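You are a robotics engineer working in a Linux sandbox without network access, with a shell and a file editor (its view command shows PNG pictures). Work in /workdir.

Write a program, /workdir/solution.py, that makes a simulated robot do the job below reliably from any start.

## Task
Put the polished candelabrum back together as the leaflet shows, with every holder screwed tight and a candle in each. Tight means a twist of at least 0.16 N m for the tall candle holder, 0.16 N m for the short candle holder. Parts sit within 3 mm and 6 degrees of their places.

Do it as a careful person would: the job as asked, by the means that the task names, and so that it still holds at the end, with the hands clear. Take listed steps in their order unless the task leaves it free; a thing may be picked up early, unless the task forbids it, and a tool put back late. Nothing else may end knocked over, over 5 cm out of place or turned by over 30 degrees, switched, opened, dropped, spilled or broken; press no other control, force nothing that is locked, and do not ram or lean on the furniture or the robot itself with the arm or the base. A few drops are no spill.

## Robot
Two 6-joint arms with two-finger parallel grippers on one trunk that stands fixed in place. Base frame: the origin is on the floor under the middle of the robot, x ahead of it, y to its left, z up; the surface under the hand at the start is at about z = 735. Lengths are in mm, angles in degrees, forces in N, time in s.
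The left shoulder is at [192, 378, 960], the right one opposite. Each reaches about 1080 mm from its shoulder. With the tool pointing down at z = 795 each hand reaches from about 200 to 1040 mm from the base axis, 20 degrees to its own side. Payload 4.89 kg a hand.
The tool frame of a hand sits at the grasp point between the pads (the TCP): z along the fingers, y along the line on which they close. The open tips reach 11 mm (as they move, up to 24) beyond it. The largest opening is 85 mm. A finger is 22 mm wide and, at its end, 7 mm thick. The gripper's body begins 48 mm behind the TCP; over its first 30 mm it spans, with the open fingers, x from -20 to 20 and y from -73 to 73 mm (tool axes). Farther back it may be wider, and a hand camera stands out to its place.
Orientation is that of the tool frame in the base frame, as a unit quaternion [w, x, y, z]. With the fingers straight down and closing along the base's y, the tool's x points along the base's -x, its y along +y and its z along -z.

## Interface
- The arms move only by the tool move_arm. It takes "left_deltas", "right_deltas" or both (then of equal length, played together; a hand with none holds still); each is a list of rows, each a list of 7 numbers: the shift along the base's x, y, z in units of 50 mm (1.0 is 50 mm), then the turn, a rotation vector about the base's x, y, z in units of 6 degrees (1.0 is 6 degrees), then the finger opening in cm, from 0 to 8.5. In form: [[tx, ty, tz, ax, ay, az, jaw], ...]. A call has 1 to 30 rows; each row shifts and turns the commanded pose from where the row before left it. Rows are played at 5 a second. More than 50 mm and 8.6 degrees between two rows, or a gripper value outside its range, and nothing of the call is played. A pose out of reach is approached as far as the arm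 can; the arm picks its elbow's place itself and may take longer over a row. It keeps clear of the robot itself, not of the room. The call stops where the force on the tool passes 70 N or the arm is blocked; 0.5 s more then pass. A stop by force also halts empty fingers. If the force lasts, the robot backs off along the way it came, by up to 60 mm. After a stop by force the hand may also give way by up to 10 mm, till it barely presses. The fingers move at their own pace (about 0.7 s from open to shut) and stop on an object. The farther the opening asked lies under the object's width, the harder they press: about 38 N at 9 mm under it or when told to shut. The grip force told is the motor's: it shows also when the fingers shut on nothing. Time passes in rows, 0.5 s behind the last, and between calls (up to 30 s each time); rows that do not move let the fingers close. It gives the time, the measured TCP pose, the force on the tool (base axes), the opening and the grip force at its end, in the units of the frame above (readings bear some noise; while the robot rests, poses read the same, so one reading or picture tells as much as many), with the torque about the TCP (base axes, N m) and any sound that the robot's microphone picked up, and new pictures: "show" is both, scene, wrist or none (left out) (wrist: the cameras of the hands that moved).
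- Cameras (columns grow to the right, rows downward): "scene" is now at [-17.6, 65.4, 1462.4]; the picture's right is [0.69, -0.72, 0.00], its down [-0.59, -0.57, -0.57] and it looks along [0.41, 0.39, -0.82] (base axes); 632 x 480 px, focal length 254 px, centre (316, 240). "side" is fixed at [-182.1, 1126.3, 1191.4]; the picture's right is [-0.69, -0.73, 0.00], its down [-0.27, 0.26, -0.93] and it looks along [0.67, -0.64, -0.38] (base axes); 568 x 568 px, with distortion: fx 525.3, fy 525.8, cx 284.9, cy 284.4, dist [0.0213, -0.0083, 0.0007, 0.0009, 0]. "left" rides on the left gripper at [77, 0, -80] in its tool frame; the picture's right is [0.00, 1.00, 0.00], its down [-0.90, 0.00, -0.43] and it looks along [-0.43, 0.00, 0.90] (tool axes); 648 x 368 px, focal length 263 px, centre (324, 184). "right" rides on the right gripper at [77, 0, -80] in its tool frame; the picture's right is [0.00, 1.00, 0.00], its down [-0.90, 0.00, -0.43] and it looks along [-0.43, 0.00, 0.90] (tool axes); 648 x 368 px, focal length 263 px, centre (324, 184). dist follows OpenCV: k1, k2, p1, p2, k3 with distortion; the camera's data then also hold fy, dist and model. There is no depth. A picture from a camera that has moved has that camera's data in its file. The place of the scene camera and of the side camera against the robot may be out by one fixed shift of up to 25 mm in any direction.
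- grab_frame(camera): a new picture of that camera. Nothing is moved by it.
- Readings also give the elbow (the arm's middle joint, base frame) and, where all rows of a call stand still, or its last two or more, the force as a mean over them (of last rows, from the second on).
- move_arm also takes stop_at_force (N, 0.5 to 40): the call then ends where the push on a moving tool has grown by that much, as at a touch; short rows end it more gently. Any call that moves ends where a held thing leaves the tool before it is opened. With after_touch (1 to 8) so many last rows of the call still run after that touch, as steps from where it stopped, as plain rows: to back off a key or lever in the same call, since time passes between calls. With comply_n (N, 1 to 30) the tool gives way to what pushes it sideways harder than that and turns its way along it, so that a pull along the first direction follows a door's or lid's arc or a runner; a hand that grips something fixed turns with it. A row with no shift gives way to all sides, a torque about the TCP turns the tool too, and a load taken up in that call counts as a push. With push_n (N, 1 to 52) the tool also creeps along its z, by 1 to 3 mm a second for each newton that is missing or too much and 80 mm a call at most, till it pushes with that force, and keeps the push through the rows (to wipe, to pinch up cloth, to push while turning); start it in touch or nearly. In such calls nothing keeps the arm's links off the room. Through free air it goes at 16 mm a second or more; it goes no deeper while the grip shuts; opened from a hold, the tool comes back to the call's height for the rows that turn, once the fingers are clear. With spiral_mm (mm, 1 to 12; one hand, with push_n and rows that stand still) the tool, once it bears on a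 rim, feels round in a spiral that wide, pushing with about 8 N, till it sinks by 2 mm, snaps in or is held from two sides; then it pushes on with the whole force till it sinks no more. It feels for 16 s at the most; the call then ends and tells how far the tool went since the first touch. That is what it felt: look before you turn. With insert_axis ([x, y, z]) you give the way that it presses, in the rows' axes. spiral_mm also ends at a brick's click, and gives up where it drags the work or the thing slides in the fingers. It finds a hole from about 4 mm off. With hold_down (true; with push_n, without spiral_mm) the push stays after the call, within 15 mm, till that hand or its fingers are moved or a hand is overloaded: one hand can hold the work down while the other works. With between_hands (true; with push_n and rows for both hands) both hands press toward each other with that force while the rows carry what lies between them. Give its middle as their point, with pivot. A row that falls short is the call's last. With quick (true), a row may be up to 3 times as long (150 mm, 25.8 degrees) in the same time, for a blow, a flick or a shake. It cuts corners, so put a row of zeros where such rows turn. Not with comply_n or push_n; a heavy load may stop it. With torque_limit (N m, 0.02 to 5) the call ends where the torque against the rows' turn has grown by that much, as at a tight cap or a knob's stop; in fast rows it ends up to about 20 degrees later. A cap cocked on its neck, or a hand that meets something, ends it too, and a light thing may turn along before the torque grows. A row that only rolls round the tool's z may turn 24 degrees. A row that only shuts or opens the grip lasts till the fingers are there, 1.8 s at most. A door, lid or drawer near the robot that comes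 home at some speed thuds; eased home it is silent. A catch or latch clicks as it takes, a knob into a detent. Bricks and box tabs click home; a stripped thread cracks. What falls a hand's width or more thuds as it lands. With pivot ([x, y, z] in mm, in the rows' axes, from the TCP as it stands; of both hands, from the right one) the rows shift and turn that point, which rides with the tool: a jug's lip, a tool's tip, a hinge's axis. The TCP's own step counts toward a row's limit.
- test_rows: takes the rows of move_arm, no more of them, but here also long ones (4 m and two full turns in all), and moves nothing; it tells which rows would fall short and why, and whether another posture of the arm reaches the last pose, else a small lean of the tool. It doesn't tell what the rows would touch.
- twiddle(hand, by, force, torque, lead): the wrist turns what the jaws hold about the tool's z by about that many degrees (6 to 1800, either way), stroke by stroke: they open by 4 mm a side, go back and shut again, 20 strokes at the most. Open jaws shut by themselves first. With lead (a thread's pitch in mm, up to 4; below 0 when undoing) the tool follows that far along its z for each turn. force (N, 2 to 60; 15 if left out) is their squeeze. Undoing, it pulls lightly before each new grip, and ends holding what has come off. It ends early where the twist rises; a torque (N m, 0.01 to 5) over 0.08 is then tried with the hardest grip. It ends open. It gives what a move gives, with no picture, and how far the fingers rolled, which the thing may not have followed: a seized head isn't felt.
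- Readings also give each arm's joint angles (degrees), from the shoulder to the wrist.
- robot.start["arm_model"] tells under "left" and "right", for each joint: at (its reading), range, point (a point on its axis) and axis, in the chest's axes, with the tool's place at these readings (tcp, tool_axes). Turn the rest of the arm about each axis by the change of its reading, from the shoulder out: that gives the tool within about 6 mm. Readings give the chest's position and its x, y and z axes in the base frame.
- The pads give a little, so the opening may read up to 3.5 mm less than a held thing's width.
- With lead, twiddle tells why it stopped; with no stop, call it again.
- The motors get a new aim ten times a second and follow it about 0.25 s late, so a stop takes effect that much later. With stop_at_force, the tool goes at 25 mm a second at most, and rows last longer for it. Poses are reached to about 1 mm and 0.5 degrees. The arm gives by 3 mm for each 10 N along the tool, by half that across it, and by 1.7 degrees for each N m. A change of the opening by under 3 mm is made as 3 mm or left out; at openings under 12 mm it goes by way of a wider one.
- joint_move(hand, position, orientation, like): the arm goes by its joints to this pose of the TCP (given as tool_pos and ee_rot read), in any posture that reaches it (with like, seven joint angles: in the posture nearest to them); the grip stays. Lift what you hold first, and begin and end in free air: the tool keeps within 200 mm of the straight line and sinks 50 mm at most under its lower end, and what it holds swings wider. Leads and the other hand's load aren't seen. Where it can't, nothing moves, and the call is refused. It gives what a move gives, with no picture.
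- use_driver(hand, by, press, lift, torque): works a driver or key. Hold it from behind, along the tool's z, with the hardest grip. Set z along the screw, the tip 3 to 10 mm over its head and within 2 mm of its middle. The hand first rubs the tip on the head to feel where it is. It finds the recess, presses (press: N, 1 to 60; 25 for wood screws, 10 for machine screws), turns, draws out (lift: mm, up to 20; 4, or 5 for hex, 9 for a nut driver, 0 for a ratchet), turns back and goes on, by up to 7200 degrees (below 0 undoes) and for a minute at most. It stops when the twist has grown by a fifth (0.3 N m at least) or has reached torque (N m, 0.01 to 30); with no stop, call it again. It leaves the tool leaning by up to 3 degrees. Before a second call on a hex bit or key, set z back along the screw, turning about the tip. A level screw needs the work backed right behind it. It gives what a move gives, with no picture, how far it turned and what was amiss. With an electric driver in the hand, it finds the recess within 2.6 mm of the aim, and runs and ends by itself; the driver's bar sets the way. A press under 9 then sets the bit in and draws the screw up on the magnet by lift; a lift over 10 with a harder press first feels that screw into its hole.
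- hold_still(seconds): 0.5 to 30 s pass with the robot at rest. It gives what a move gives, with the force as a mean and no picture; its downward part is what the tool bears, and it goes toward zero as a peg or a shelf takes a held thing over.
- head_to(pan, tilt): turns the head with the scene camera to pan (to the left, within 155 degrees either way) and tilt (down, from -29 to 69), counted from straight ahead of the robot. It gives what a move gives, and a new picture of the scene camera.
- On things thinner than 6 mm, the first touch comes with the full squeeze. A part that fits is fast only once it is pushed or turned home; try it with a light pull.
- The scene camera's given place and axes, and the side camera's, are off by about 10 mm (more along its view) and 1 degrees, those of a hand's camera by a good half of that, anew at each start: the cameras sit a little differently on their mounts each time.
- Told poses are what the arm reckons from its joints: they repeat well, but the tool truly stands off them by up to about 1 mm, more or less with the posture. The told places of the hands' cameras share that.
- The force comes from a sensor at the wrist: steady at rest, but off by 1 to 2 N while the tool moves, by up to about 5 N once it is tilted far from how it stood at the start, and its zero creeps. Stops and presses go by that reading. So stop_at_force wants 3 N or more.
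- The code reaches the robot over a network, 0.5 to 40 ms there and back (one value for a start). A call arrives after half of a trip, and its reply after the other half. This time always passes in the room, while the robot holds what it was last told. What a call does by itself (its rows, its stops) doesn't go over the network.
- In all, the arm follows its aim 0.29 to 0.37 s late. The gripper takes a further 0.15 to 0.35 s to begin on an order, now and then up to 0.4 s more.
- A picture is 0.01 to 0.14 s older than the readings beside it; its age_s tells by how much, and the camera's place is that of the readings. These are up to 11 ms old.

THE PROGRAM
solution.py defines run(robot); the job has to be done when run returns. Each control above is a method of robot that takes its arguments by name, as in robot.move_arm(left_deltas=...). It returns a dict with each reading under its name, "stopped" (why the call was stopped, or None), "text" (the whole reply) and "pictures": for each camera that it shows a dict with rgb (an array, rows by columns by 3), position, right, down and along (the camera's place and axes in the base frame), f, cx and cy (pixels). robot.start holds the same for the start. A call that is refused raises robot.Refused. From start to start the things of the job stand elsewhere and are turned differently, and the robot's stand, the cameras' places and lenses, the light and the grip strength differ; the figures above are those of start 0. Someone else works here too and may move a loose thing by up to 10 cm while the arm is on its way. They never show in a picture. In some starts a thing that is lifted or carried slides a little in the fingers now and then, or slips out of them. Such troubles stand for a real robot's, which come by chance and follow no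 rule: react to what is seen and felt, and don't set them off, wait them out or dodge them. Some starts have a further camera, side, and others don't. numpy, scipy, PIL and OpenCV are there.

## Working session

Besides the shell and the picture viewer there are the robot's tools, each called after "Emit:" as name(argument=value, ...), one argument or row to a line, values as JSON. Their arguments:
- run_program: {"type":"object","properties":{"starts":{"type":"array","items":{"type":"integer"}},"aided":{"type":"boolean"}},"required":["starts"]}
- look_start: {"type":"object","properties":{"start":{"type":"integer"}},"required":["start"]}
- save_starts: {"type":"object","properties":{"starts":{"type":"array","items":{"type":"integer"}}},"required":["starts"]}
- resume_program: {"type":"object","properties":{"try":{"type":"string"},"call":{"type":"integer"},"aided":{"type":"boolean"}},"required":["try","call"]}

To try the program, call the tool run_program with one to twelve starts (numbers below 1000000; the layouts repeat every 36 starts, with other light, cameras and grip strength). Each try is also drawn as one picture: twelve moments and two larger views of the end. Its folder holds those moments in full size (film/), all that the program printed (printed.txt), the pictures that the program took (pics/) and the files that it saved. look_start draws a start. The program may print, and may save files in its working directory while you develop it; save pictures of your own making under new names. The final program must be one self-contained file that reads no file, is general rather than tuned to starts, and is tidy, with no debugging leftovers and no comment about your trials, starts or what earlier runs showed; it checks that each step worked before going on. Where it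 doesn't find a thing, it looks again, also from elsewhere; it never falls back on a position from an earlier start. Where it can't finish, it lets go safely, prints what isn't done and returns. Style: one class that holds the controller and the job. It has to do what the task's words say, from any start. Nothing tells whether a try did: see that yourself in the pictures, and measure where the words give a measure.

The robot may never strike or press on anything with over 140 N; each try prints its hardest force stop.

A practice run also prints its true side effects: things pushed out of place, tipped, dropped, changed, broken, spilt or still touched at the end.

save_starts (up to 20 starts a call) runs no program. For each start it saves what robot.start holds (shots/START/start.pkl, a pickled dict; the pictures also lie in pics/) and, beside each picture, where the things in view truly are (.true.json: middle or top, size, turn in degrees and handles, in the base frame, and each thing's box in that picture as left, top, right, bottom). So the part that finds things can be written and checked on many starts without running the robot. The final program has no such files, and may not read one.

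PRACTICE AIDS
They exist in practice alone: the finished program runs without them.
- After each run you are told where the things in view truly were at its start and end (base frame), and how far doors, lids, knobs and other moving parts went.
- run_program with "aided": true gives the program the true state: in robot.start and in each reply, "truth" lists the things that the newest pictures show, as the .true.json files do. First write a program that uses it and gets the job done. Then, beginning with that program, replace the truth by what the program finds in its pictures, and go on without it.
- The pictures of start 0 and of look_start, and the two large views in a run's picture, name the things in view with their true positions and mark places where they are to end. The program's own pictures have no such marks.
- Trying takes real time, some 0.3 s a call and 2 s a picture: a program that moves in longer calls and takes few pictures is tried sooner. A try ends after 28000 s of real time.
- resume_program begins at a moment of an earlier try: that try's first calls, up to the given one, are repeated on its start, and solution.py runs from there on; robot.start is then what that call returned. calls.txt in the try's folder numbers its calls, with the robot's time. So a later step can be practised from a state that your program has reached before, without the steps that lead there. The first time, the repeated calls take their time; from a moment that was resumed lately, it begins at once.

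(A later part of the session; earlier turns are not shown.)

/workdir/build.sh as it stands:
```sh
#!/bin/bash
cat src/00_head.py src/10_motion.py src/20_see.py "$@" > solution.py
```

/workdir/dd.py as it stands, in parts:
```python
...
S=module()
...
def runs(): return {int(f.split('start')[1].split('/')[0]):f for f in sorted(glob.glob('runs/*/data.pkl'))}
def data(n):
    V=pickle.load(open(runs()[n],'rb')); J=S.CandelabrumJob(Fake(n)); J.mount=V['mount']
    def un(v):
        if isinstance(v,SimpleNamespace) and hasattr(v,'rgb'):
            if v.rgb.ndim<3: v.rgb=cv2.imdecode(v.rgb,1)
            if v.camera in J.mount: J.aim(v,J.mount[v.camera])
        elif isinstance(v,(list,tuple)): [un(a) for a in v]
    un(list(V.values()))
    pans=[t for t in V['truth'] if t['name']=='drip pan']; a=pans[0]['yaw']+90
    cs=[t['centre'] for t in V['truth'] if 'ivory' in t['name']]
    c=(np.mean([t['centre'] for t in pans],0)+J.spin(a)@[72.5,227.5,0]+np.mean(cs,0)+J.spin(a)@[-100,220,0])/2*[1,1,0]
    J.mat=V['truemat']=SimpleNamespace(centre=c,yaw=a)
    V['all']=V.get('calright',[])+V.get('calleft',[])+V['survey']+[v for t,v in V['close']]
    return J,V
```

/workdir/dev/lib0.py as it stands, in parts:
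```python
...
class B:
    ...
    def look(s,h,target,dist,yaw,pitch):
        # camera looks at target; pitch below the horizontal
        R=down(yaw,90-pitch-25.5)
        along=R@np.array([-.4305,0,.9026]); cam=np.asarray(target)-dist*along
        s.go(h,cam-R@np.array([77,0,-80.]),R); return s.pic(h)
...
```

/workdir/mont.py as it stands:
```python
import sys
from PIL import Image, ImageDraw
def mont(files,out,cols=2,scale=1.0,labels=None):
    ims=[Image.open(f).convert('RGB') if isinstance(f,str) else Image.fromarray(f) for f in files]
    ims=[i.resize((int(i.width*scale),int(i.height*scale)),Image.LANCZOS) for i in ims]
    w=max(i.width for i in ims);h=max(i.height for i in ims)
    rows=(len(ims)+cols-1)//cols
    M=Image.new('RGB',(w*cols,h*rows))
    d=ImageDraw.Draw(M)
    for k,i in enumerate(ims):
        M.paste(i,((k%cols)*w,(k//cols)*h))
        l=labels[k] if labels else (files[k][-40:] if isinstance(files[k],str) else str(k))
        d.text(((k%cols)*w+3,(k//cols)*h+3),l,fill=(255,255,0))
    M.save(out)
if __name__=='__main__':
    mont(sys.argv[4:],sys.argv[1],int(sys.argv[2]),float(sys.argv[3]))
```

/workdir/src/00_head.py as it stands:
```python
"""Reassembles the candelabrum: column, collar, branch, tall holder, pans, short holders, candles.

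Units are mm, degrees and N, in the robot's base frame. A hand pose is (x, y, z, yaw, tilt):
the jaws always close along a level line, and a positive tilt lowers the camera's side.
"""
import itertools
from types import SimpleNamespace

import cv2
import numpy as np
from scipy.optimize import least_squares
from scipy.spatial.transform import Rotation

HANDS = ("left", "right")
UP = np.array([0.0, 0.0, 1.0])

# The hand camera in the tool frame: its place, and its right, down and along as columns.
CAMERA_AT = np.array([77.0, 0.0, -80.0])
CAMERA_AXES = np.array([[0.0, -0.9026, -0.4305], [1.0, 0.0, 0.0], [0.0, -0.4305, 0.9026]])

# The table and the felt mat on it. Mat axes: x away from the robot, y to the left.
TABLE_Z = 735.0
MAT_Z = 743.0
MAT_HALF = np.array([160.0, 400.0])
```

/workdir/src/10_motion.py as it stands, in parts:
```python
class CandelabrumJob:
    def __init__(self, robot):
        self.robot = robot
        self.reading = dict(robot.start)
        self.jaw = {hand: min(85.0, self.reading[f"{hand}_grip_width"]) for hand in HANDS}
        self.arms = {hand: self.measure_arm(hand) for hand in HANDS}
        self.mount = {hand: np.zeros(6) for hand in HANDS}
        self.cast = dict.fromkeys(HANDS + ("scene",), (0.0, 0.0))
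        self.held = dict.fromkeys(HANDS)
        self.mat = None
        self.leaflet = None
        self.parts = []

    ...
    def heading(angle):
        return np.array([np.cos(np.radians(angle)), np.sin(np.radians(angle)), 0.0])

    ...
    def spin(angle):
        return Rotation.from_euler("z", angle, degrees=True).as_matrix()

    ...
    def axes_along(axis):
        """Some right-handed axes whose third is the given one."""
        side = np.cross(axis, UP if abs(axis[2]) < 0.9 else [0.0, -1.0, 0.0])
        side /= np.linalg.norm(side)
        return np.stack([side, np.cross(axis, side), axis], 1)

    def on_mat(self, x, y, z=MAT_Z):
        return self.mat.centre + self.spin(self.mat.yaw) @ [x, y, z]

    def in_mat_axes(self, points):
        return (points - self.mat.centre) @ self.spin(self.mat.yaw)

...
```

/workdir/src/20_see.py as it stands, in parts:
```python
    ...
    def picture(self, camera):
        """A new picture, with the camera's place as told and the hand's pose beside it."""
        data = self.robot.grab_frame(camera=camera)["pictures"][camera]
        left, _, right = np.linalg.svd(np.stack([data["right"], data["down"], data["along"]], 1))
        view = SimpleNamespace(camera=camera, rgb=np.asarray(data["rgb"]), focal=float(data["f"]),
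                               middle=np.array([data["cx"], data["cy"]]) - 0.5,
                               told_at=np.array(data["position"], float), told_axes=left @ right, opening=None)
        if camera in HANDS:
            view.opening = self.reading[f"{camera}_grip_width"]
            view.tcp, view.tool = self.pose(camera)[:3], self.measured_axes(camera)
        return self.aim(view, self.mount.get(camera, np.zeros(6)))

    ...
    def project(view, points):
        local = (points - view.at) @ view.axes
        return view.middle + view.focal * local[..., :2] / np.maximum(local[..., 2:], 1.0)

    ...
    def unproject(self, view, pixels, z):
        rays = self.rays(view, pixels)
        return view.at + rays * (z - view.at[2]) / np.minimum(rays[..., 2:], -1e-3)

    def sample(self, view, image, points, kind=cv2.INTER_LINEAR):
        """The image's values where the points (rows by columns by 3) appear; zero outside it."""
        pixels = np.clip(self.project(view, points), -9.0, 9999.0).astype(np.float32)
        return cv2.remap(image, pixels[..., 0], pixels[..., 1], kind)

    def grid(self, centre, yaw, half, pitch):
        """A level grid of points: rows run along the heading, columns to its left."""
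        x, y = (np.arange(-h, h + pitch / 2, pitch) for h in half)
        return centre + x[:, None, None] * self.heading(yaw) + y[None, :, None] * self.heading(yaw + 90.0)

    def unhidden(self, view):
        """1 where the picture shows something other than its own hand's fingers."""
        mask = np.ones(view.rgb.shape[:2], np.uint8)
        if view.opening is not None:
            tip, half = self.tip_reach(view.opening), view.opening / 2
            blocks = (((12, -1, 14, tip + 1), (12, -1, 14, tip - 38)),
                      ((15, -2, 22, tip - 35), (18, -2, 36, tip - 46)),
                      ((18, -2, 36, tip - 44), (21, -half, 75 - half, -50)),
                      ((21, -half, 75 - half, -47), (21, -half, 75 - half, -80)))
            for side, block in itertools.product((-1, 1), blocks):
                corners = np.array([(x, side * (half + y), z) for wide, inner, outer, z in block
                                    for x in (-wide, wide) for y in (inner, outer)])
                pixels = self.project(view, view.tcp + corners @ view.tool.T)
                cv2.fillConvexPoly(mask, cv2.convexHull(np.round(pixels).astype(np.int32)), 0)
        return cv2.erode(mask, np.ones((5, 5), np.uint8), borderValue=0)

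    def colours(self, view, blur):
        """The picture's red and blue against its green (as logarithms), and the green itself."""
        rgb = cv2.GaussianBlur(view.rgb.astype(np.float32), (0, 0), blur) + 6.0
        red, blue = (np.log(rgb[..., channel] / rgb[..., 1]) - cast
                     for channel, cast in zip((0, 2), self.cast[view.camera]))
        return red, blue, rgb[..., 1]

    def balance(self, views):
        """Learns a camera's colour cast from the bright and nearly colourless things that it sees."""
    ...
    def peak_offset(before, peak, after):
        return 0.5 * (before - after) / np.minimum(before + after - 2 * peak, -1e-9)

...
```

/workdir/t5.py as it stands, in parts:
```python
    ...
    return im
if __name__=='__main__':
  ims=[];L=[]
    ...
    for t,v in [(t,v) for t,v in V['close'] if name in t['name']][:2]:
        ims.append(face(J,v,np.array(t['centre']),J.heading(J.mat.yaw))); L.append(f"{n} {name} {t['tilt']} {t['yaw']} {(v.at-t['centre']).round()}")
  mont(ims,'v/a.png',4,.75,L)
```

View /workdir/v/a.png

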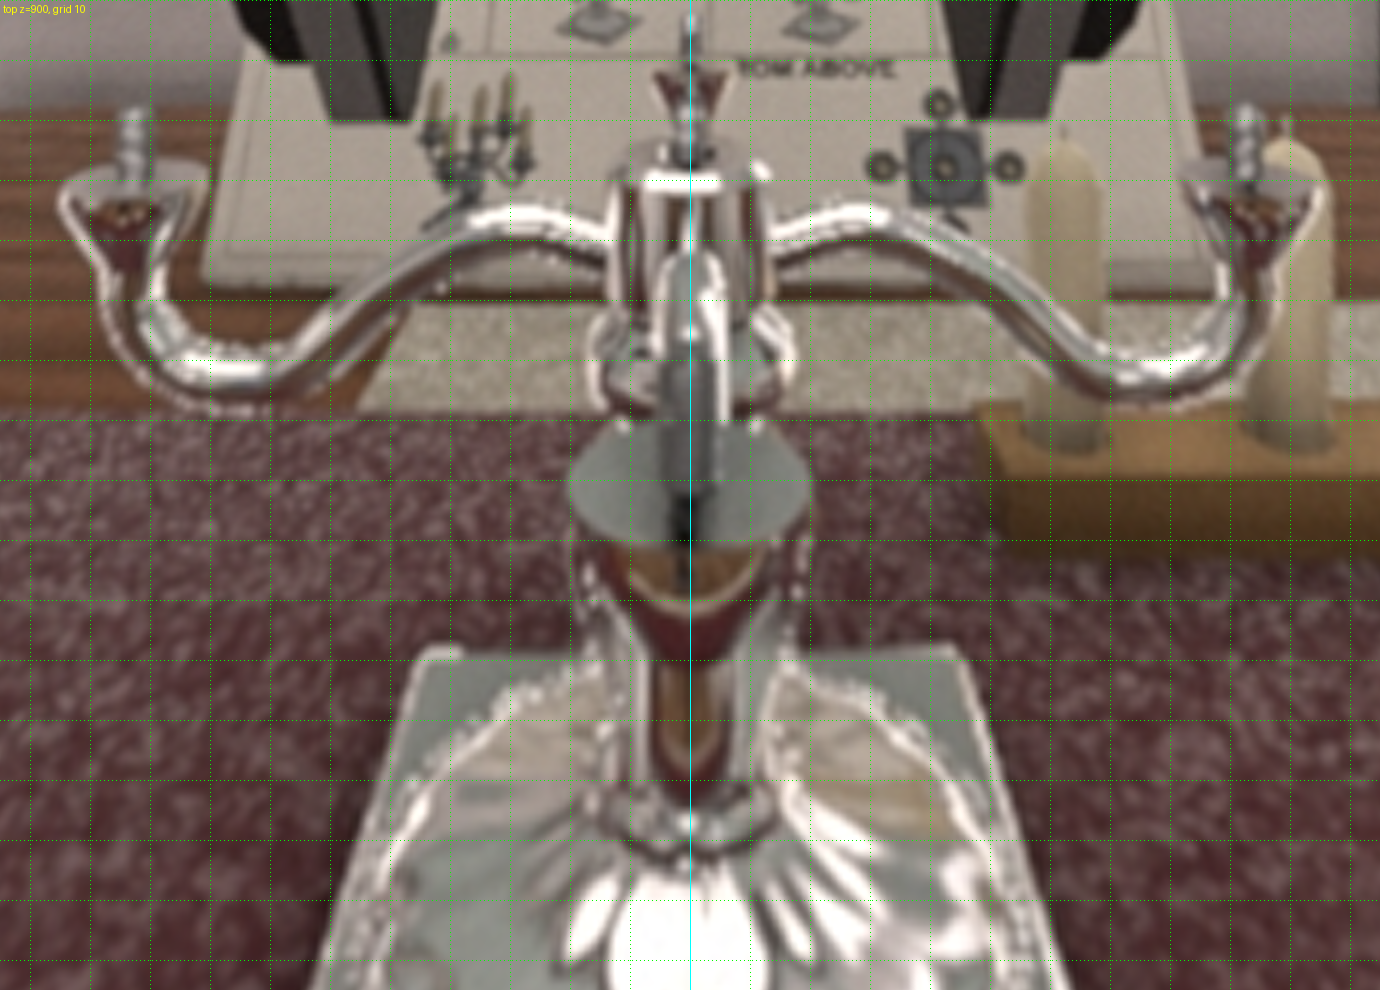

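```bash
cd /workdir; cat >> src/00_head.py <<'EOF'

# Each kind of part: how many there are, its outline as (radius, height) from the middle of its
# underside round to the middle of its top, and the tilts at which it can rest on a table.
CUP = [(14.5, -22), (14.5, -3), (15.6, -2.8), (15.6, 0), (11.6, 0), (11.2, -18), (0, -18)]
KINDS = {
    "base": SimpleNamespace(count=1, tilts=(0,), outline=[
        (53, 6), (50, 10), (36, 17), (24, 24), (15, 30), (5, 30), (5, 126), (2.5, 130), (2.5, 141), (0, 141)]),
    "branch": SimpleNamespace(count=1, tilts=(0,), outline=[(5, 16), (14, 16), (14, 41), (5, 41)]),
    "pan": SimpleNamespace(count=4, tilts=(0, 180), outline=[
        (3.5, 0), (11, 0), (20, 4), (25, 9), (25, 10), (23.5, 10), (19, 5), (11, 1.5), (3.5, 1.5)]),
    "column": SimpleNamespace(count=1, tilts=(0, 81, 180), outline=[
        (6.8, 0), (14.5, 0), (14.5, 1), (12.5, 7), (17.5, 25), (21, 40), (21, 45), (13.3, 58), (6.8, 58)]),
    "tall holder": SimpleNamespace(count=1, tilts=(0, 82, 180), outline=[
        (2.5, 0), (10, 0), (10, 2.5), (7.3, 4.5), (7.3, 22)] + [(r, 52 + z) for r, z in CUP]),
    "short holder": SimpleNamespace(count=4, tilts=(0, 87, 180), outline=[
        (2.5, 0), (10.5, 0), (10.5, 2.5), (7.3, 7)] + [(r, 38 + z) for r, z in CUP]),
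    "collar": SimpleNamespace(count=1, tilts=(0, 90), outline=[
        (6.8, 0), (12.8, 0), (12.8, 2), (17.5, 7.5), (17.5, 12.5), (12.8, 18), (12.8, 20), (6.8, 20)]),
    "candle": SimpleNamespace(count=5, tilts=(0, 90), outline=[(0, 0), (10.5, 0), (10.5, 88), (7, 96), (0, 100)]),
}
BASE_HALF = 57.5
ARM_CURVE = [(13, 23.5), (28, 26), (40, 23), (55, 12), (68, 4), (78, 2.5), (88, 6), (93, 15), (93, 22)]
ARM_END = [(4.5, 21), (11.5, 34), (11.5, 35.5), (2.6, 35.5), (2.6, 47.5), (0, 47.5)]
ARM_REACH = 93.0
EOF
cat > src/30_parts.py <<'EOF'

    # ------------------------------------------------------------------ the parts' shapes

    @staticmethod
    def lathe(outline):
        """Points about 1 mm apart on a turned surface, each with its outward normal."""
        rings = []
        for (r0, z0), (r1, z1) in zip(outline, outline[1:]):
            length = np.hypot(r1 - r0, z1 - z0)
            for share in (np.arange(np.ceil(length)) + 0.5) / np.ceil(length):
                r, z = r0 + share * (r1 - r0), z0 + share * (z1 - z0)
                angles = np.linspace(0, 2 * np.pi, int(2 * np.pi * r) + 3, endpoint=False)
                c, s, out, up = np.cos(angles), np.sin(angles), (z1 - z0) / length, (r0 - r1) / length
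                rings.append(np.stack([r * c, r * s, z + 0 * c, out * c, out * s, up + 0 * c], 1))
        return np.vstack(rings)

    def shape(self, kind):
        """The surface of a kind of part, with the origin under its middle."""
        pieces = [self.lathe(KINDS[kind].outline)]
        if kind == "base":
            plate = self.grid(6.0 * UP, 0.0, (BASE_HALF - 0.5,) * 2, 1.0).reshape(-1, 3)
            plate = plate[np.hypot(plate[:, 0], plate[:, 1]) > 53.0]
            pieces.append(np.hstack([plate, np.tile(UP, (len(plate), 1))]))
        if kind == "branch":
            arm = [self.lathe(ARM_END) + [ARM_REACH, 0, 0, 0, 0, 0]]
            curve = np.array([(r, 0.0, z) for r, z in ARM_CURVE])
            for start, end in zip(curve, curve[1:]):
                length = np.linalg.norm(end - start)
                tube = self.lathe([(4.5, 0), (4.5, length)]).reshape(-1, 2, 3) @ self.axes_along((end - start) / length).T
                arm.append((tube + [start, 0 * start]).reshape(-1, 6))
            arm = np.vstack(arm).reshape(-1, 2, 3)
            pieces += [(arm @ self.spin(yaw).T).reshape(-1, 6) for yaw in (0, 90, 180, 270)]
        points, normals = np.hsplit(np.vstack(pieces).astype(np.float32), 2)
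        hollow = "holder" in kind and ((points * normals)[:, :2].sum(1) < -1.0) | (
            (np.hypot(points[:, 0], points[:, 1]) < 11.5) & (points[:, 2] > points[:, 2].max() - 19))
        return SimpleNamespace(points=points, normals=normals, plain=hollow | np.full(len(points), kind == "candle"),
                               height=points[:, 2].max(), radius=np.hypot(points[:, 0], points[:, 1]).max())

    def part_axes(self, yaw, tilt):
        """The axes of a part whose top leans by tilt toward the heading yaw."""
        return self.spin(yaw) @ Rotation.from_euler("y", tilt, degrees=True).as_matrix()

    def ground(self, points):
        return np.where((np.abs(self.in_mat_axes(points)[..., :2]) < MAT_HALF).all(-1), MAT_Z, TABLE_Z)

    def put(self, kind, middle, yaw=0.0, tilt=0.0, z=None):
        """A part with its middle over the given place: resting on the table, or with its foot at z."""
        shape, axes = self.shapes[kind], self.part_axes(yaw, tilt)
        foot = np.array([middle[0], middle[1], 0.0]) - axes[:, 2] * shape.height / 2 * [1, 1, 0]
        if z is None:
            points = foot + shape.points[::3] @ axes.T
            foot[2] = MAT_Z if kind in ("base", "branch") else (self.ground(points) - points[:, 2]).max()
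        else:
            foot[2] = z
        return SimpleNamespace(kind=kind, foot=foot, middle=foot + axes[:, 2] * shape.height / 2, axes=axes,
                               yaw=yaw, tilt=tilt, z=z, gain=0.0, match=0.0)

    # ------------------------------------------------------------------ finding parts

    def evidence(self, view, kind):
        """Per pixel, from -1 to 1: how much it looks like that kind of part; 0 where it is hidden."""
        key = "ivory" if kind == "candle" else "silver"
        if key not in view.maps:
            red, blue, green = self.colours(view, 0.7)
            if key == "silver":
                warmth = (np.exp(red) - np.minimum(1.0, np.exp(blue))) * green / (green + 54.0)
                likeness = np.clip((0.05 - warmth) / 0.03, -1.0, np.clip(green / 90.0, 0.4, 1.0))
            else:
                likeness = np.clip(3.0 - np.hypot((red - 0.07) / 0.03, (blue + 0.25) / 0.035), -1.0, 1.0)
            view.maps[key] = (likeness * self.unhidden(view)).astype(np.float32)
        return view.maps[key]

    def sprite(self, part, view, cell=1.5):
        """Evenly spread points of the part that the camera sees, and how silvery each should look.

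        Polished metal looks silvery only where it mirrors the room; elsewhere it mirrors the table.
        """
        shape = self.shapes[part.kind]
        eye = ((view.at - part.foot) @ part.axes).astype(np.float32)
        toward = eye - shape.points
        facing = (toward * shape.normals).sum(1)
        front = np.flatnonzero(facing > 0)
        across = self.axes_along(eye / np.linalg.norm(eye)).astype(np.float32)
        local = toward[front] @ across
        scale = np.linalg.norm(eye) / cell / np.maximum(local[:, 2:], 1.0)
        cells = np.round(local[:, :2] * scale)
        order = np.argsort(local[:, 2])
        nearest = order[np.unique((cells[:, 0] * 4096 + cells[:, 1])[order], return_index=True)[1]]
        seen = front[nearest]
        points = eye - np.column_stack([cells[nearest] / scale[nearest], local[nearest, 2]]) @ across.T
        mirrored = (2 * facing[seen, None] * shape.normals[seen] - toward[seen]) @ part.axes[2]
        silvery = np.clip(0.6 + 2.5 * mirrored / np.linalg.norm(toward[seen], axis=1), 0.0, 1.0)
        return points, np.where(shape.plain[seen], 1.0 if part.kind == "candle" else 0.7, silvery) * cell ** 2

    def cover(self, part, view, grow=0):
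        """1 on the pixels that the part covers."""
        mask = np.zeros(view.rgb.shape[:2], np.uint8)
        points = part.foot + self.shapes[part.kind].points @ part.axes.T
        pixels = np.round(self.project(view, points[(points - view.at) @ view.axes[:, 2] > 30.0])).astype(int)
        pixels = pixels[(pixels >= 0).all(1) & (pixels < mask.shape[::-1]).all(1)]
        mask[pixels[:, 1], pixels[:, 0]] = 1
        mask = cv2.morphologyEx(mask, cv2.MORPH_CLOSE, np.ones((5, 5), np.uint8))
        return cv2.dilate(mask, np.ones((2 * grow + 1,) * 2, np.uint8))

    def scenes(self, views, kind, others):
        """The views, each with its evidence for a kind of part, less what other parts account for."""
        scenes = []
        for view in views:
            evidence = self.evidence(view, kind).copy()
            for other in others:
                self.account_for(other, view, evidence)
            scenes.append((view, evidence))
        return scenes

    def account_for(self, part, view, evidence):
        evidence[self.cover(part, view, 1) > 0] = -0.15

    def nearest_scenes(self, scenes, place, count):
        """The few scenes that show the surroundings of a place best."""
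        around = self.grid(place, 0.0, (20.0, 20.0), 10.0)
        worth = [(self.sample(view, evidence, around) != 0).mean() ** 2 * (view.at - place)[2]
                 / np.linalg.norm(view.at - place) ** 2 for view, evidence in scenes]
        return [scenes[index] for index in np.argsort(worth)[::-1][:count] if worth[index] > 0.3 * max(worth)]

    def try_moves(self, part, scenes, sprites, shifts, turns=(0.0,)):
        """The silver that the part explains (mm² a view) when shifted and turned in each given way."""
        gains = np.zeros((len(turns), len(shifts)))
        for (view, evidence), (points, weights) in zip(scenes, sprites):
            lit = weights > 0
            offsets = part.foot - part.middle + points[lit] @ part.axes.T
            for row, turn in enumerate(turns):
                places = part.middle + offsets @ self.spin(turn).T + shifts[:, None]
                gains[row] += self.sample(view, evidence, places) @ weights[lit]
        return gains / max(len(scenes), 1)

    def best_move(self, part, scenes, reach, count, turn=0.0, cell=1.5):
        """The part at the best of a grid of nearby places and headings."""
        sprites = [self.sprite(part, view, cell) for view, _ in scenes]
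        shifts = self.grid(np.zeros(3), 0.0, (reach, reach), 2 * reach / (count - 1)).reshape(-1, 3)
        turns = np.linspace(-turn, turn, 5) if turn else (0.0,)
        gains = self.try_moves(part, scenes, sprites, shifts, turns)
        row, column = np.unravel_index(gains.argmax(), gains.shape)
        moved = self.put(part.kind, part.middle + shifts[column], part.yaw + turns[row], part.tilt, part.z)
        moved.gain = gains[row, column]
        shown = [(self.sample(view, evidence, (moved.foot + points @ moved.axes.T)[None]) != 0) @ weights
                 for (view, evidence), (points, weights) in zip(scenes, sprites)]
        moved.match = moved.gain / max(np.mean(shown) if shown else 0.0, 100.0)
        return moved

    def on_edge(self, part):
        """Whether the part lies across the mat's edge, where it may lean any way."""
        points = part.foot + self.shapes[part.kind].points[::9] @ part.axes.T
        inside = (MAT_HALF - np.abs(self.in_mat_axes(points)[:, :2])).min(1)
        return part.z is None and part.kind not in ("base", "branch") and inside.min() < 0.0 < inside.max()

    def refine(self, part, scenes, reach=6.0):
        big = self.shapes[part.kind].radius > 40.0
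        while reach > 0.4:
            turn = reach * (0.8 if big else 3.0) if big or part.tilt % 180 else 0.0
            part = self.best_move(part, scenes, reach, 5, turn, 2.5 if big else 1.5)
            if self.on_edge(part) and part.tilt % 180:
                part = max((self.best_move(self.put(part.kind, part.middle, part.yaw, part.tilt + lean * reach),
                                           scenes, reach / 2, 3) for lean in (0.0, -2.0, 2.0)),
                           key=lambda fit: fit.gain)
            reach *= 0.55
        return part

    def guesses(self, kind, place):
        """The ways in which a part of this kind may rest at a place."""
        if kind in ("base", "branch"):
            return [self.put(kind, place, yaw) for yaw in np.arange(0.0, 90.0, 7.5)]
        guesses = [self.put(kind, place, yaw, tilt) for tilt in KINDS[kind].tilts
                   for yaw in (np.arange(0.0, 360.0, 22.5) if tilt % 180 else (0.0,))]
        if kind == "pan":
            guesses.append(self.put(kind, place, z=MAT_Z + 10.0))
        if kind not in ("pan", "candle") and self.on_edge(guesses[0]):
            guesses += [self.put(kind, place, self.mat.yaw + yaw, tilt)
                        for yaw in (0, 90, 180, 270) for tilt in (25.0, 50.0)]
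        return guesses

    def identify(self, kind, place, scenes, reach=12.0):
        """The best fit of a part of this kind within reach of a place."""
        cell = 4.0 if self.shapes[kind].radius > 40.0 else 2.5
        rough = [self.best_move(guess, scenes[:3], reach, int(reach / 2) + 1, cell=cell)
                 for guess in self.guesses(kind, place)]
        rough.sort(key=lambda fit: -fit.gain)
        fits = [self.refine(fit, scenes) for fit in rough[:3] if fit.gain >= 0.7 * rough[0].gain and fit.gain > 0]
        return max(fits or rough[:1], key=lambda fit: fit.gain)

    def spots(self, scenes, size, heights):
        """Places on the table where the views agree on a patch of about this size, the plainest first."""
        agreed = []
        for z in heights:
            points = self.grid(self.on_mat(50.0, 0.0, z), self.mat.yaw, (260.0, 480.0), 3.0)
            total, weight = 0.0, 0.1
            for view, evidence in scenes:
                values = self.sample(view, evidence, points)
                trust = (300.0 / np.linalg.norm(points - view.at, axis=-1)) ** 3 * (values != 0)
                total, weight = total + trust * values, weight + trust
            agreed.append(cv2.GaussianBlur((total / weight).astype(np.float32), (0, 0), size / 12.0))
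        agreed = np.max(agreed, 0)
        peaks = (agreed == cv2.dilate(agreed, np.ones((11, 11), np.uint8))) & (agreed > -0.1) & (weight > 0.3)
        return [place * [1, 1, 0] + 760.0 * UP for place in points[peaks][np.argsort(-agreed[peaks])]]
EOF
python3 - <<'EOF'
s=open('src/10_motion.py').read()
s=s.replace('''        self.mat = None
''','''        self.shapes = {kind: self.shape(kind) for kind in KINDS}
        self.mat = None
''')
open('src/10_motion.py','w').write(s)
s=open('src/20_see.py').read()
s=s.replace("told_axes=left @ right, opening=None)","told_axes=left @ right, opening=None, maps={})")
open('src/20_see.py','w').write(s)
s=open('dd.py').read()
s=s.replace("            if v.camera in","            v.maps={}\n            if v.camera in")
s=s.replace("    return J,V","""    V['all']+=V.get('leaf',[])
    for h in S.HANDS: J.balance(V['cal'+h])
    J.balance([V['scene']])
    V['wide']=V['calright']+V['calleft']+V['survey']+V.get('leaf',[])
    return J,V
KN={'fluted column':'column','round collar':'collar','candelabrum branch':'branch','drip pan':'pan','ivory candle':'candle','tall candle holder':'tall holder','short candle holder':'short holder'}
def draw(J,v,parts,crop=None,zoom=1):
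    im=v.rgb.copy()
    if zoom!=1: im=cv2.resize(im,None,fx=zoom,fy=zoom,interpolation=cv2.INTER_CUBIC)
    for p in parts:
        m=J.cover(p,v)
        if zoom!=1: m=(cv2.resize(m*255,None,fx=zoom,fy=zoom)>127).astype(np.uint8)
        cv2.drawContours(im,cv2.findContours(m,cv2.RETR_EXTERNAL,cv2.CHAIN_APPROX_NONE)[0],-1,(0,255,0),1)
    if crop is not None:
        u,w=(J.project(v,crop[0])*zoom).astype(int); r=crop[1]*zoom
        im=cv2.copyMakeBorder(im,r,r,r,r,0); u=np.clip(u,0,im.shape[1]-2*r); w=np.clip(w,0,im.shape[0]-2*r); im=im[w:w+2*r,u:u+2*r]
    return np.ascontiguousarray(im[::-1,::-1] if v.camera!='scene' else im)
""")
open('dd.py','w').write(s)
EOF
sed -i 's#src/20_see.py#src/20_see.py src/30_parts.py#' build.sh; ./build.sh dev/collect.py
cat > t7.py <<'EOF'
from dd import *
E=[]
for n in map(int,sys.argv[1:]) if len(sys.argv)>1 else runs():
    J,V=data(n); C=V['close']; done=[]
    for t,_ in C:
        if any(t is d for d in done): continue
        done.append(t); k=KN[t['name']]; c=np.array(t['centre']); t0=time.time()
        views=[v for tt,v in C if tt is t]
        p=J.identify(k,c+[4,-5,0],J.scenes(views,k,[]))
        e=J.spin(-J.mat.yaw)@(p.middle-c); E.append((k,e))
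        print(n,k,views[0].camera[0],e.round(1),'tilt',round(p.tilt),t['tilt'],'gain',round(p.gain),'m',round(p.match,2),round(time.time()-t0,1),(round((p.yaw-t['yaw']+45)%90-45,1) if k=='branch' else ''))
EOF
python3 t7.py 100 22
```

```text
100 short holder l [-0.1  0.5 -0.3] tilt 87 87 gain 559 m 0.76 0.1 
100 branch l [ 0.5 -0.5  0.8] tilt 0 0 gain 2161 m 0.45 0.1 0.0
100 short holder l [-0.5  0.4 -0.3] tilt 87 87 gain 469 m 0.62 0.1 
100 short holder l [ 0.8  0.5 -0.4] tilt 91 91 gain 495 m 0.65 0.1 
100 column l [0.5 0.5 0. ] tilt 0 0 gain 441 m 0.56 0.1 
100 collar l [-3.  -0.   4.5] tilt 90 15 gain 156 m 0.42 0.1 
100 candle r [ 0.7 -0.7 -0.1] tilt 0 0 gain -407 m -0.24 0.0 
100 tall holder r [-1.4  0.1 -0.4] tilt 82 81 gain 345 m 0.36 0.1 
100 pan r [-0.8  0.8  0. ] tilt 0 0 gain 1646 m 0.89 0.0 
22 short holder l [-0.2  0.4 -0.3] tilt 87 87 gain 570 m 0.74 0.1 
22 branch l [0.  0.7 0.8] tilt 0 0 gain 2461 m 0.48 0.1 0.9
22 short holder l [-0.3  1.   0. ] tilt 0 0 gain 788 m 0.88 0.0 
22 short holder l [-0.4  0.4 -0.3] tilt 84 87 gain 556 m 0.74 0.1 
22 column l [ 0.2  0.8 -0. ] tilt 81 81 gain 1000 m 0.66 0.2 
22 collar l [1.  0.4 0. ] tilt 0 0 gain 391 m 0.6 0.0 
22 candle l [ 0.  -1.  -0.1] tilt 0 0 gain -201 m -0.11 0.0 
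22 tall holder l [ 0.4  0.4 -0.4] tilt 82 82 gain 665 m 0.78 0.1 
22 pan l [1.  0.2 0. ] tilt 0 0 gain 1581 m 0.86 0.0 
```

```bash
cd /workdir; python3 t7.py | awk '{print}' | grep -v candle | python3 -c "
import sys,re
for l in sys.stdin:
    e=[float(x) for x in re.search(r'\[(.*?)\]',l).group(1).split()]; m=float(re.search(r' m (\S+)',l).group(1)); t=re.search(r'tilt (\S+) (\S+)',l)
    if max(map(abs,e))>1.3 or m<0.5 or abs(int(t.group(1))-int(t.group(2)))>3: print(l.strip())
"; cat > t8.py <<'EOF'
from dd import *
for n in list(runs())[:8]:
    J,V=data(n)
    for t,v in V['close']:
        if 'ivory' in t['name']:
            p=J.put('candle',t['centre'],z=743); pts,w=J.sprite(p,v); pts=pts[pts[:,2]>25]
            c=J.sample(v,np.dstack(J.colours(v,.7)),(p.foot+pts)[None])[0]
            rk=J.sample(v,np.dstack(J.colours(v,.7)),J.grid(J.on_mat(100,-130,763),J.mat.yaw,(10,8),1)).reshape(-1,3)
            print(n,np.percentile(c,[15,50,85],axis=0).T.ravel(),'rack',np.median(rk,0))
EOF
python3 t8.py
```

```text
100 branch l [ 0.5 -0.5  0.8] tilt 0 0 gain 2161 m 0.45 0.1 0.0
100 collar l [-3.  -0.   4.5] tilt 90 15 gain 156 m 0.42 0.1
100 tall holder r [-1.4  0.1 -0.4] tilt 82 81 gain 345 m 0.36 0.1
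102 branch l [ 0.3 -0.7  0.8] tilt 0 0 gain 1668 m 0.34 0.1 0.4
102 collar l [-4.1  1.1  6.5] tilt 90 4 gain 111 m 0.3 0.1
102 tall holder r [17.5 11.  12. ] tilt 0 82 gain 697 m 0.78 0.1
102 pan l [  3.   2. -10.] tilt 0 0 gain 1431 m 0.77 0.1
1 branch l [-0.  -1.1  0.8] tilt 0 0 gain 2256 m 0.47 0.1 0.0
1 collar r [-0.4 -0.2  0. ] tilt 0 0 gain 226 m 0.36 0.1
1 pan r [-1.6 -0.7  0. ] tilt 0 0 gain 1534 m 0.83 0.1
12 branch l [-0.4  0.   0.8] tilt 0 0 gain 2538 m 0.49 0.1 0.5
12 tall holder r [-1.6  1.3 -0.4] tilt 82 81 gain 442 m 0.51 0.1
12 collar l [-6.4  1.9  7.5] tilt 79 0 gain 147 m 0.37 0.1
12 pan r [  2.3   2.3 -10. ] tilt 0 0 gain 1403 m 0.78 0.1
14 short holder l [ 0.6 -0.  -0.3] tilt 87 87 gain 329 m 0.43 0.1
14 branch l [ 0.  -1.   0.8] tilt 0 0 gain -113 m -0.02 0.1 -1.0
14 short holder l [ 1.2 -0.1 -0.3] tilt 87 87 gain 312 m 0.41 0.1
14 collar l [ 1.6 -1.   4.3] tilt 108 22 gain 248 m 0.66 0.1
14 tall holder l [ 0.5  0.4 -0.4] tilt 82 81 gain 194 m 0.21 0.1
14 column l [-2.2  0.2  0. ] tilt 0 0 gain 326 m 0.4 0.1
14 pan l [  2.1  -1.3 -10. ] tilt 0 0 gain 1268 m 0.68 0.1
17 branch l [0.  0.6 0.8] tilt 0 0 gain 2400 m 0.48 0.1 0.5
17 collar l [1.4 0.2 0. ] tilt 0 0 gain 304 m 0.52 0.0
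17 tall holder l [ 2.2 -0.3 -0.4] tilt 82 82 gain 550 m 0.64 0.1
20 branch l [-0.6  0.2  0.8] tilt 0 0 gain 2289 m 0.48 0.1 0.5
20 column l [0.7 0.6 0. ] tilt 0 0 gain 411 m 0.49 0.1
20 tall holder r [-1.6 -0.2 -0.4] tilt 82 81 gain 659 m 0.74 0.1
20 collar r [-11.    1.2   7.5] tilt 90 0 gain 182 m 0.45 0.1
22 branch l [0.  0.7 0.8] tilt 0 0 gain 2461 m 0.48 0.1 0.9
23 branch l [-0.1 -1.   0.8] tilt 0 0 gain 2474 m 0.49 0.1 -0.2
23 column l [ 0.9 -1.8  0. ] tilt 0 0 gain 345 m 0.44 0.1
23 collar l [-5.4  0.8  7.5] tilt 90 0 gain 157 m 0.41 0.1
31 branch l [-0.5  0.3  0.8] tilt 0 0 gain 1984 m 0.41 0.1 0.3
31 column l [-1.4 -0.   0. ] tilt 0 0 gain 470 m 0.61 0.1
31 pan l [  1.8   0.8 -10. ] tilt 0 0 gain 1480 m 0.79 0.1
31 collar l [ 0.  -0.3  0. ] tilt 0 0 gain 200 m 0.3 0.1
31 tall holder r [ 0.7 -0.1  2.1] tilt 77 83 gain 404 m 0.44 0.1
33 branch r [-1.7 -0.2  0.8] tilt 0 0 gain 2794 m 0.52 0.2 -0.3
33 collar r [-1.3 -0.4  0. ] tilt 0 0 gain 194 m 0.31 0.1
33 tall holder r [-10.6  -0.7  12. ] tilt 180 82 gain -229 m -0.4 0.0
7 short holder l [-0.7  0.2 -0.4] tilt 64 69 gain 589 m 0.84 0.2
7 branch l [-0.3 -0.5  0.8] tilt 0 0 gain 1472 m 0.3 0.1 0.5
7 tall holder l [-0.9 -1.3  2.7] tilt 86 94 gain 682 m 0.79 0.2
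100 [  0.05   0.05   0.07  -0.14  -0.14  -0.13 149.48 166.63 178.01] rack [  0.19  -0.32 116.08]
100 [  0.04   0.05   0.07  -0.16  -0.14  -0.13 159.85 180.15 191.09] rack [  0.2   -0.33 131.38]
102 [  0.04   0.05   0.12  -0.18  -0.14  -0.13 105.14 157.89 174.6 ] rack [  0.19  -0.31 110.18]
102 [  0.03   0.05   0.1   -0.18  -0.15  -0.12 107.11 147.9  168.06] rack [  0.19  -0.33 109.83]
1 [  0.04   0.04   0.09  -0.14  -0.13  -0.12 132.3  169.82 182.12] rack [  0.18  -0.31 117.34]
1 [  0.03   0.04   0.08  -0.16  -0.13  -0.12 129.82 159.33 170.23] rack [  0.19  -0.32 111.84]
12 [  0.05   0.06   0.1   -0.14  -0.13  -0.11 147.29 193.89 208.26] rack [  0.19  -0.32 134.31]
12 [  0.05   0.06   0.08  -0.16  -0.13  -0.12 139.79 164.13 180.92] rack [  0.2   -0.33 120.43]
14 [  0.04   0.06   0.16  -0.2   -0.14  -0.12 101.98 160.02 173.92] rack [  0.19  -0.31 114.01]
14 [  0.04   0.06   0.12  -0.17  -0.15  -0.11  87.01 132.5  152.09] rack [  0.19  -0.31 105.45]
17 [  0.04   0.05   0.07  -0.15  -0.14  -0.13 128.38 152.95 167.26] rack [  0.19  -0.31 109.96]
17 [  0.04   0.05   0.08  -0.16  -0.15  -0.14 128.73 148.68 169.8 ] rack [  0.19  -0.31 118.56]
20 [  0.04   0.05   0.08  -0.14  -0.13  -0.12 156.69 190.41 206.11] rack [  0.19  -0.31 135.48]
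20 [  0.04   0.05   0.07  -0.16  -0.14  -0.12 147.89 168.06 181.74] rack [  0.19  -0.33 126.27]
22 [  0.04   0.05   0.07  -0.15  -0.14  -0.13 149.75 172.15 185.31] rack [  0.19  -0.32 116.84]
22 [  0.04   0.05   0.08  -0.17  -0.15  -0.13 141.09 162.39 181.89] rack [  0.19  -0.33 125.87]
```

```bash
cd /workdir; python3 - <<'EOF'
s=open('src/30_parts.py').read()
s=s.replace('''        return points, np.where(shape.plain[seen], 1.0 if part.kind == "candle" else 0.7, silvery) * cell ** 2
''','''        area = (cell * (view.at[2] - MAT_Z) / max(view.at[2] - part.foot[2], 50.0)) ** 2
        return points, np.where(shape.plain[seen], 1.0 if part.kind == "candle" else 0.7, silvery) * area
''')
s=s.replace("likeness = np.clip(3.0 - np.hypot((red - 0.07) / 0.03, (blue + 0.25) / 0.035), -1.0, 1.0)",
"likeness = np.clip(np.min([(-0.118 - blue) / 0.015, (blue + 0.23) / 0.04, (0.13 - red) / 0.03], 0), -1.0, 1.0)")
open('src/30_parts.py','w').write(s)
EOF
./build.sh dev/collect.py
cat > t9.py <<'EOF'
from dd import *
def tile(J,v,p,r=40,z=3):
    ev=J.evidence(v,p.kind); g=((ev+1)*127).astype(np.uint8); vv=SimpleNamespace(**vars(v)); vv.rgb=np.dstack([g]*3)
    a=draw(J,v,[],(p.middle,r),z); b=cv2.resize(vv.rgb,None,fx=z,fy=z,interpolation=cv2.INTER_CUBIC)
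    pts,w=J.sprite(p,v); px=((J.project(v,p.foot+pts@p.axes.T)+.5)*z).astype(int)
    for q,ww in zip(px,w/w.max()): cv2.circle(b,tuple(map(int,q)),0,(255,0,0) if ww>.5 else (0,120,255),-1)
    u,w=(J.project(v,p.middle)*z).astype(int); R=r*z; b=cv2.copyMakeBorder(b,R,R,R,R,0)[w:w+2*R,u:u+2*R][::-1,::-1]
    return [a,np.ascontiguousarray(b)]
if __name__=='__main__':
  ims=[];L=[]
  for n,name in ((20,'collar'),(23,'collar'),(14,'collar'),(14,'tall'),(33,'tall'),(23,'column'),(1,'ivory')):
    J,V=data(n); print(n,J.cast)
    for t,v in [(t,v) for t,v in V['close'] if name in t['name']][:2]:
        k=KN[t['name']]; p=J.put(k,t['centre'],z=743 if k=='candle' else None)
        if 'tall' in name: p=J.identify(k,np.array(t['centre']),J.scenes([v],k,[]))
        ims+=tile(J,v,p); L+=[f"{n} {name} {t['tilt']}"]*2
  mont(ims,'v/a.png',4,1,L)
EOF
python3 t9.py
```

```text
20 {'left': (0.001385027077049017, 0.009717954322695732), 'right': (0.03188296779990196, -0.012331689707934856), 'scene': (0.026755917817354202, -0.04710832238197327)}
23 {'left': (0.014163918793201447, -0.0035440470091998577), 'right': (0.02969510294497013, -0.013845061883330345), 'scene': (0.09862489998340607, -0.047885000705718994)}
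14 {'left': (-0.010875980369746685, 0.013495992869138718), 'right': (0.004993705078959465, 0.005309113301336765), 'scene': (0.05923578143119812, -0.016320299357175827)}
14 {'left': (-0.010875980369746685, 0.013495992869138718), 'right': (0.004993705078959465, 0.005309113301336765), 'scene': (0.05923578143119812, -0.016320299357175827)}
33 {'left': (0.018431406468153, 0.002266816096380353), 'right': (0.09609721601009369, -0.05704112350940704), 'scene': (0.01856791228055954, -0.001633905339986086)}
23 {'left': (0.014163918793201447, -0.0035440470091998577), 'right': (0.02969510294497013, -0.013845061883330345), 'scene': (0.09862489998340607, -0.047885000705718994)}
1 {'left': (0.014147581532597542, -0.014501607976853848), 'right': (-0.021750351414084435, 0.001954075414687395), 'scene': (0.04316993057727814, -0.016771098598837852)}
```

View /workdir/v/a.png

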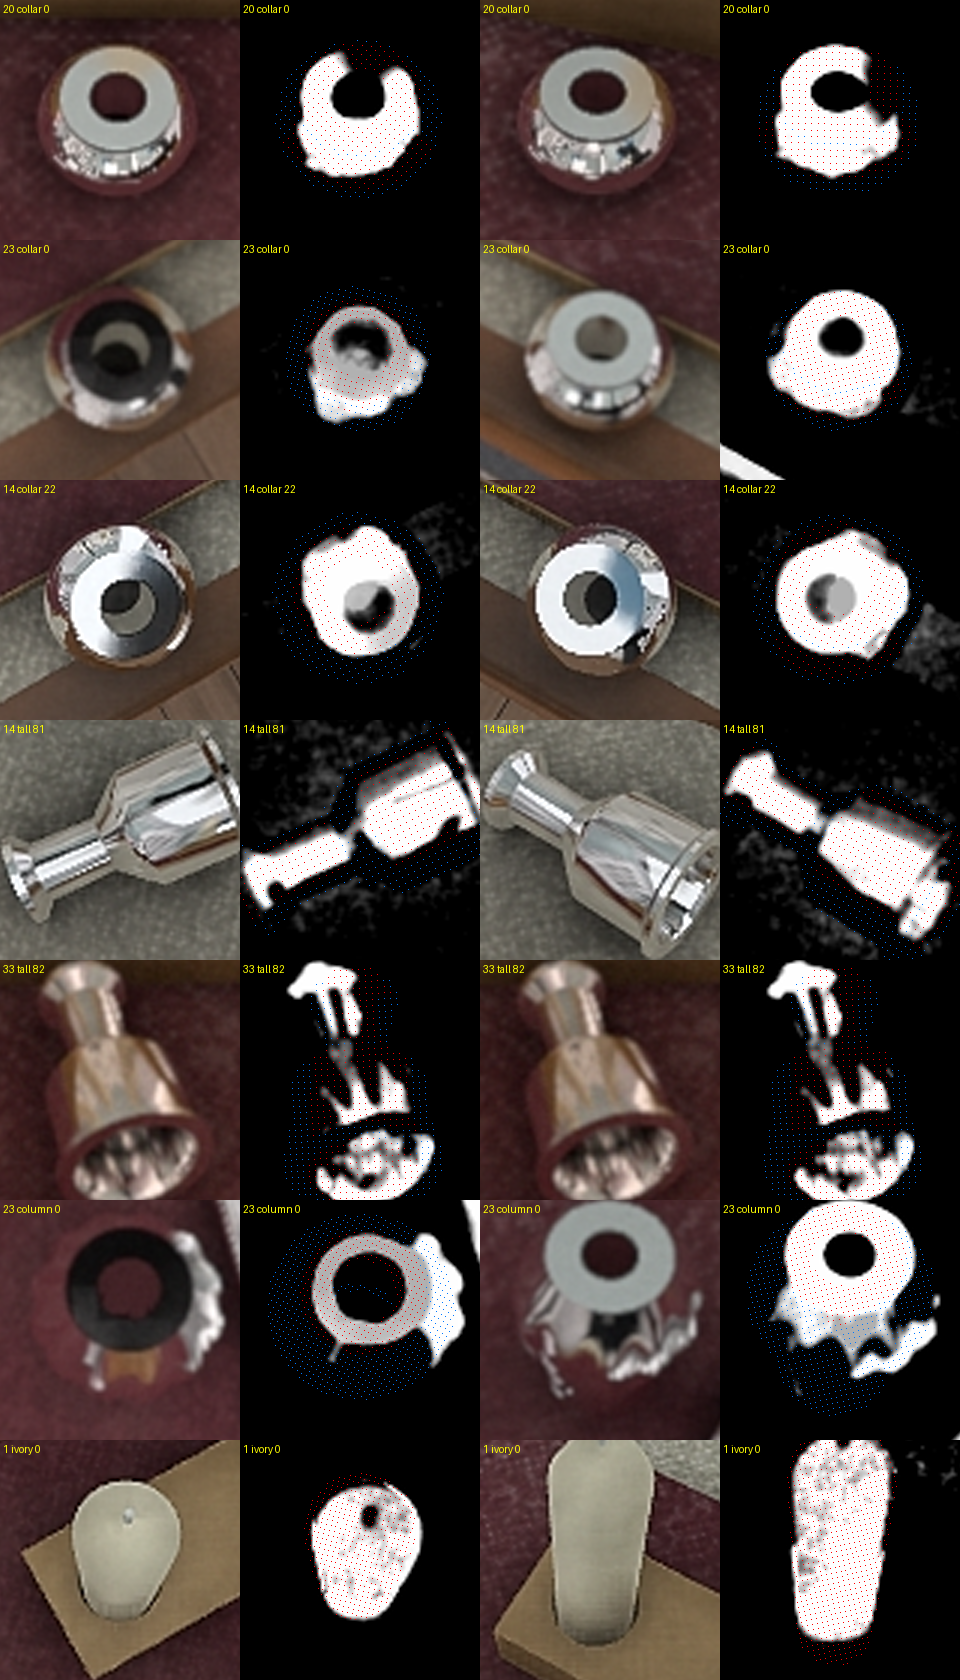

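```bash
cd /workdir; python3 - <<'EOF'
s=open('src/30_parts.py').read()
s=s.replace('''                likeness = np.clip((0.05 - warmth) / 0.03, -1.0, np.clip(green / 90.0, 0.4, 1.0))
''','''                likeness = np.clip((0.05 - warmth) / 0.03, -1.0, np.clip(green / 70.0, 0.5, 1.0))
                mirrored_wood = self.on_felt(view) & (red + 3.0 * blue < 0.05) & (blue < -0.03)
                likeness[mirrored_wood] = np.maximum(likeness[mirrored_wood], -0.05)
''')
s=s.replace('''    def sprite(self''','''    def on_felt(self, view):
        rows, columns = view.rgb.shape[:2]
        pixels = np.dstack(np.meshgrid(np.arange(columns), np.arange(rows)))
        return self.ground(self.unproject(view, pixels, MAT_Z)) == MAT_Z

    def sprite(self''')
s=s.replace('''    def on_edge(self''','''    def edges(self, view):
        """Per pixel, the strength and doubled direction of any edge, as a vector no longer than 1."""
        if "edges" not in view.maps:
            rgb = cv2.GaussianBlur(view.rgb.astype(np.float32), (0, 0), 0.8)
            du, dv = (cv2.Sobel(rgb, -1, *order, scale=1 / 8) for order in ((1, 0), (0, 1)))
            size = np.sqrt((du * du + dv * dv).sum(2))
            scale = self.unhidden(view, 0) / ((size + 0.1) * (size + 14.0))
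            view.maps["edges"] = np.dstack([(du * du - dv * dv).sum(2) * scale, 2 * (du * dv).sum(2) * scale])
        return view.maps["edges"]

    def ring(self, centre, radius, axes=np.eye(3)):
        """Points along a circle, each with the circle's direction there."""
        angles = np.linspace(0, 2 * np.pi, int(3 * radius) + 16, endpoint=False)
        out = np.outer(np.cos(angles), axes[:, 0]) + np.outer(np.sin(angles), axes[:, 1])
        return np.stack([centre + radius * out, np.cross(axes[:, 2], out)], 1)

    def edge_support(self, views, lines, shifts):
        """For each shift of the lines, how well edges in the pictures run along them, up to about 0.7."""
        support = np.zeros(len(shifts))
        for view in views:
            run = self.project(view, lines.sum(1)) - self.project(view, lines[:, 0])
            angles = 2 * np.arctan2(run[:, 1], run[:, 0])
            seen = self.sample(view, self.edges(view), lines[:, 0] + shifts[:, None], cv2.INTER_CUBIC)
            support -= (seen[..., 0] @ np.cos(angles) + seen[..., 1] @ np.sin(angles)) / len(lines)
        return support / len(views)

    def snap(self, views, lines, reach, axes=np.eye(3)):
        """The shift, along the first two axes, that lays the lines on edges, and their support there."""
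        shift = np.zeros(3)
        for span, pitch in ((reach, 0.5), (0.5, 0.1)):
            shifts = shift + self.grid(np.zeros(3), 0.0, (span, span), pitch).reshape(-1, 3) @ axes.T
            support = self.edge_support(views, lines, shifts)
            shift = shifts[support.argmax()]
        return shift, support.max()

    def on_edge(self''')
open('src/30_parts.py','w').write(s)
s=open('src/20_see.py').read()
s=s.replace("def unhidden(self, view):","def unhidden(self, view, margin=2):")
s=s.replace("np.ones((5, 5), np.uint8), borderValue=0)\n\n    def colours","np.ones((2 * margin + 1,) * 2, np.uint8), borderValue=0)\n\n    def colours")
open('src/20_see.py','w').write(s)
EOF
./build.sh dev/collect.py
cat > t10.py <<'EOF'
from dd import *
# radius/height scan of rims
from collections import defaultdict
cfg={'pan':[(25,10),(23.5,10),(3.5,1.5)],'column':[(13.3,58),(6.8,58)],'collar':[(12.8,20),(6.8,20)],'short holder':[(15.6,38),(11.6,38)],'branch':[(14,41)],'disc':[(11.5,35.5)]}
acc=defaultdict(list); RS=np.arange(2,28,.2)
for n in runs():
    J,V=data(n)
    for t,v in V['close']:
        k=KN[t['name']]
        if k not in cfg or t['tilt']>0: continue
        p=J.put(k,t['centre'],t['yaw'],z=753 if k=='pan' else None)
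        jobs=[(k,p.foot)]+([('disc',p.foot+93*J.heading(t['yaw']+a)) for a in (0,90,180,270)] if k=='branch' else [])
        for kk,f in jobs:
            L=np.vstack([J.ring(f+z*S.UP,r) for r,z in cfg[kk][:2]])
            sh,su=J.snap([v],L,3)
            if su<.25: continue
            z=cfg[kk][0][1]
            acc[kk].append([J.edge_support([v],J.ring(f+sh+z*S.UP,r),np.zeros((1,3)))[0] for r in RS])
for k,a in acc.items():
    m=np.mean(a,0); pk=[(round(RS[i]+.2*J.peak_offset(*m[i-1:i+2]),2),round(m[i],2)) for i in range(1,len(m)-1) if m[i]>=max(m[i-1],m[i+1]) and m[i]>.15]
    print(k,len(a),np.array(pk).tolist())
EOF
python3 t10.py
```

```text
branch 22 [[4.2, 0.46], [13.81, 0.54]]
disc 74 [[2.85, 0.17], [11.32, 0.68]]
column 22 [[6.22, 0.64], [13.14, 0.6]]
pan 24 [[2.53, 0.25], [4.46, 0.2], [7.25, 0.2], [12.34, 0.2], [15.69, 0.21], [23.76, 0.55], [24.92, 0.6]]
short holder 26 [[7.96, 0.19], [11.57, 0.46], [15.89, 0.64]]
collar 18 [[6.2, 0.69], [12.68, 0.56], [16.29, 0.16], [16.81, 0.16], [18.38, 0.17]]
```

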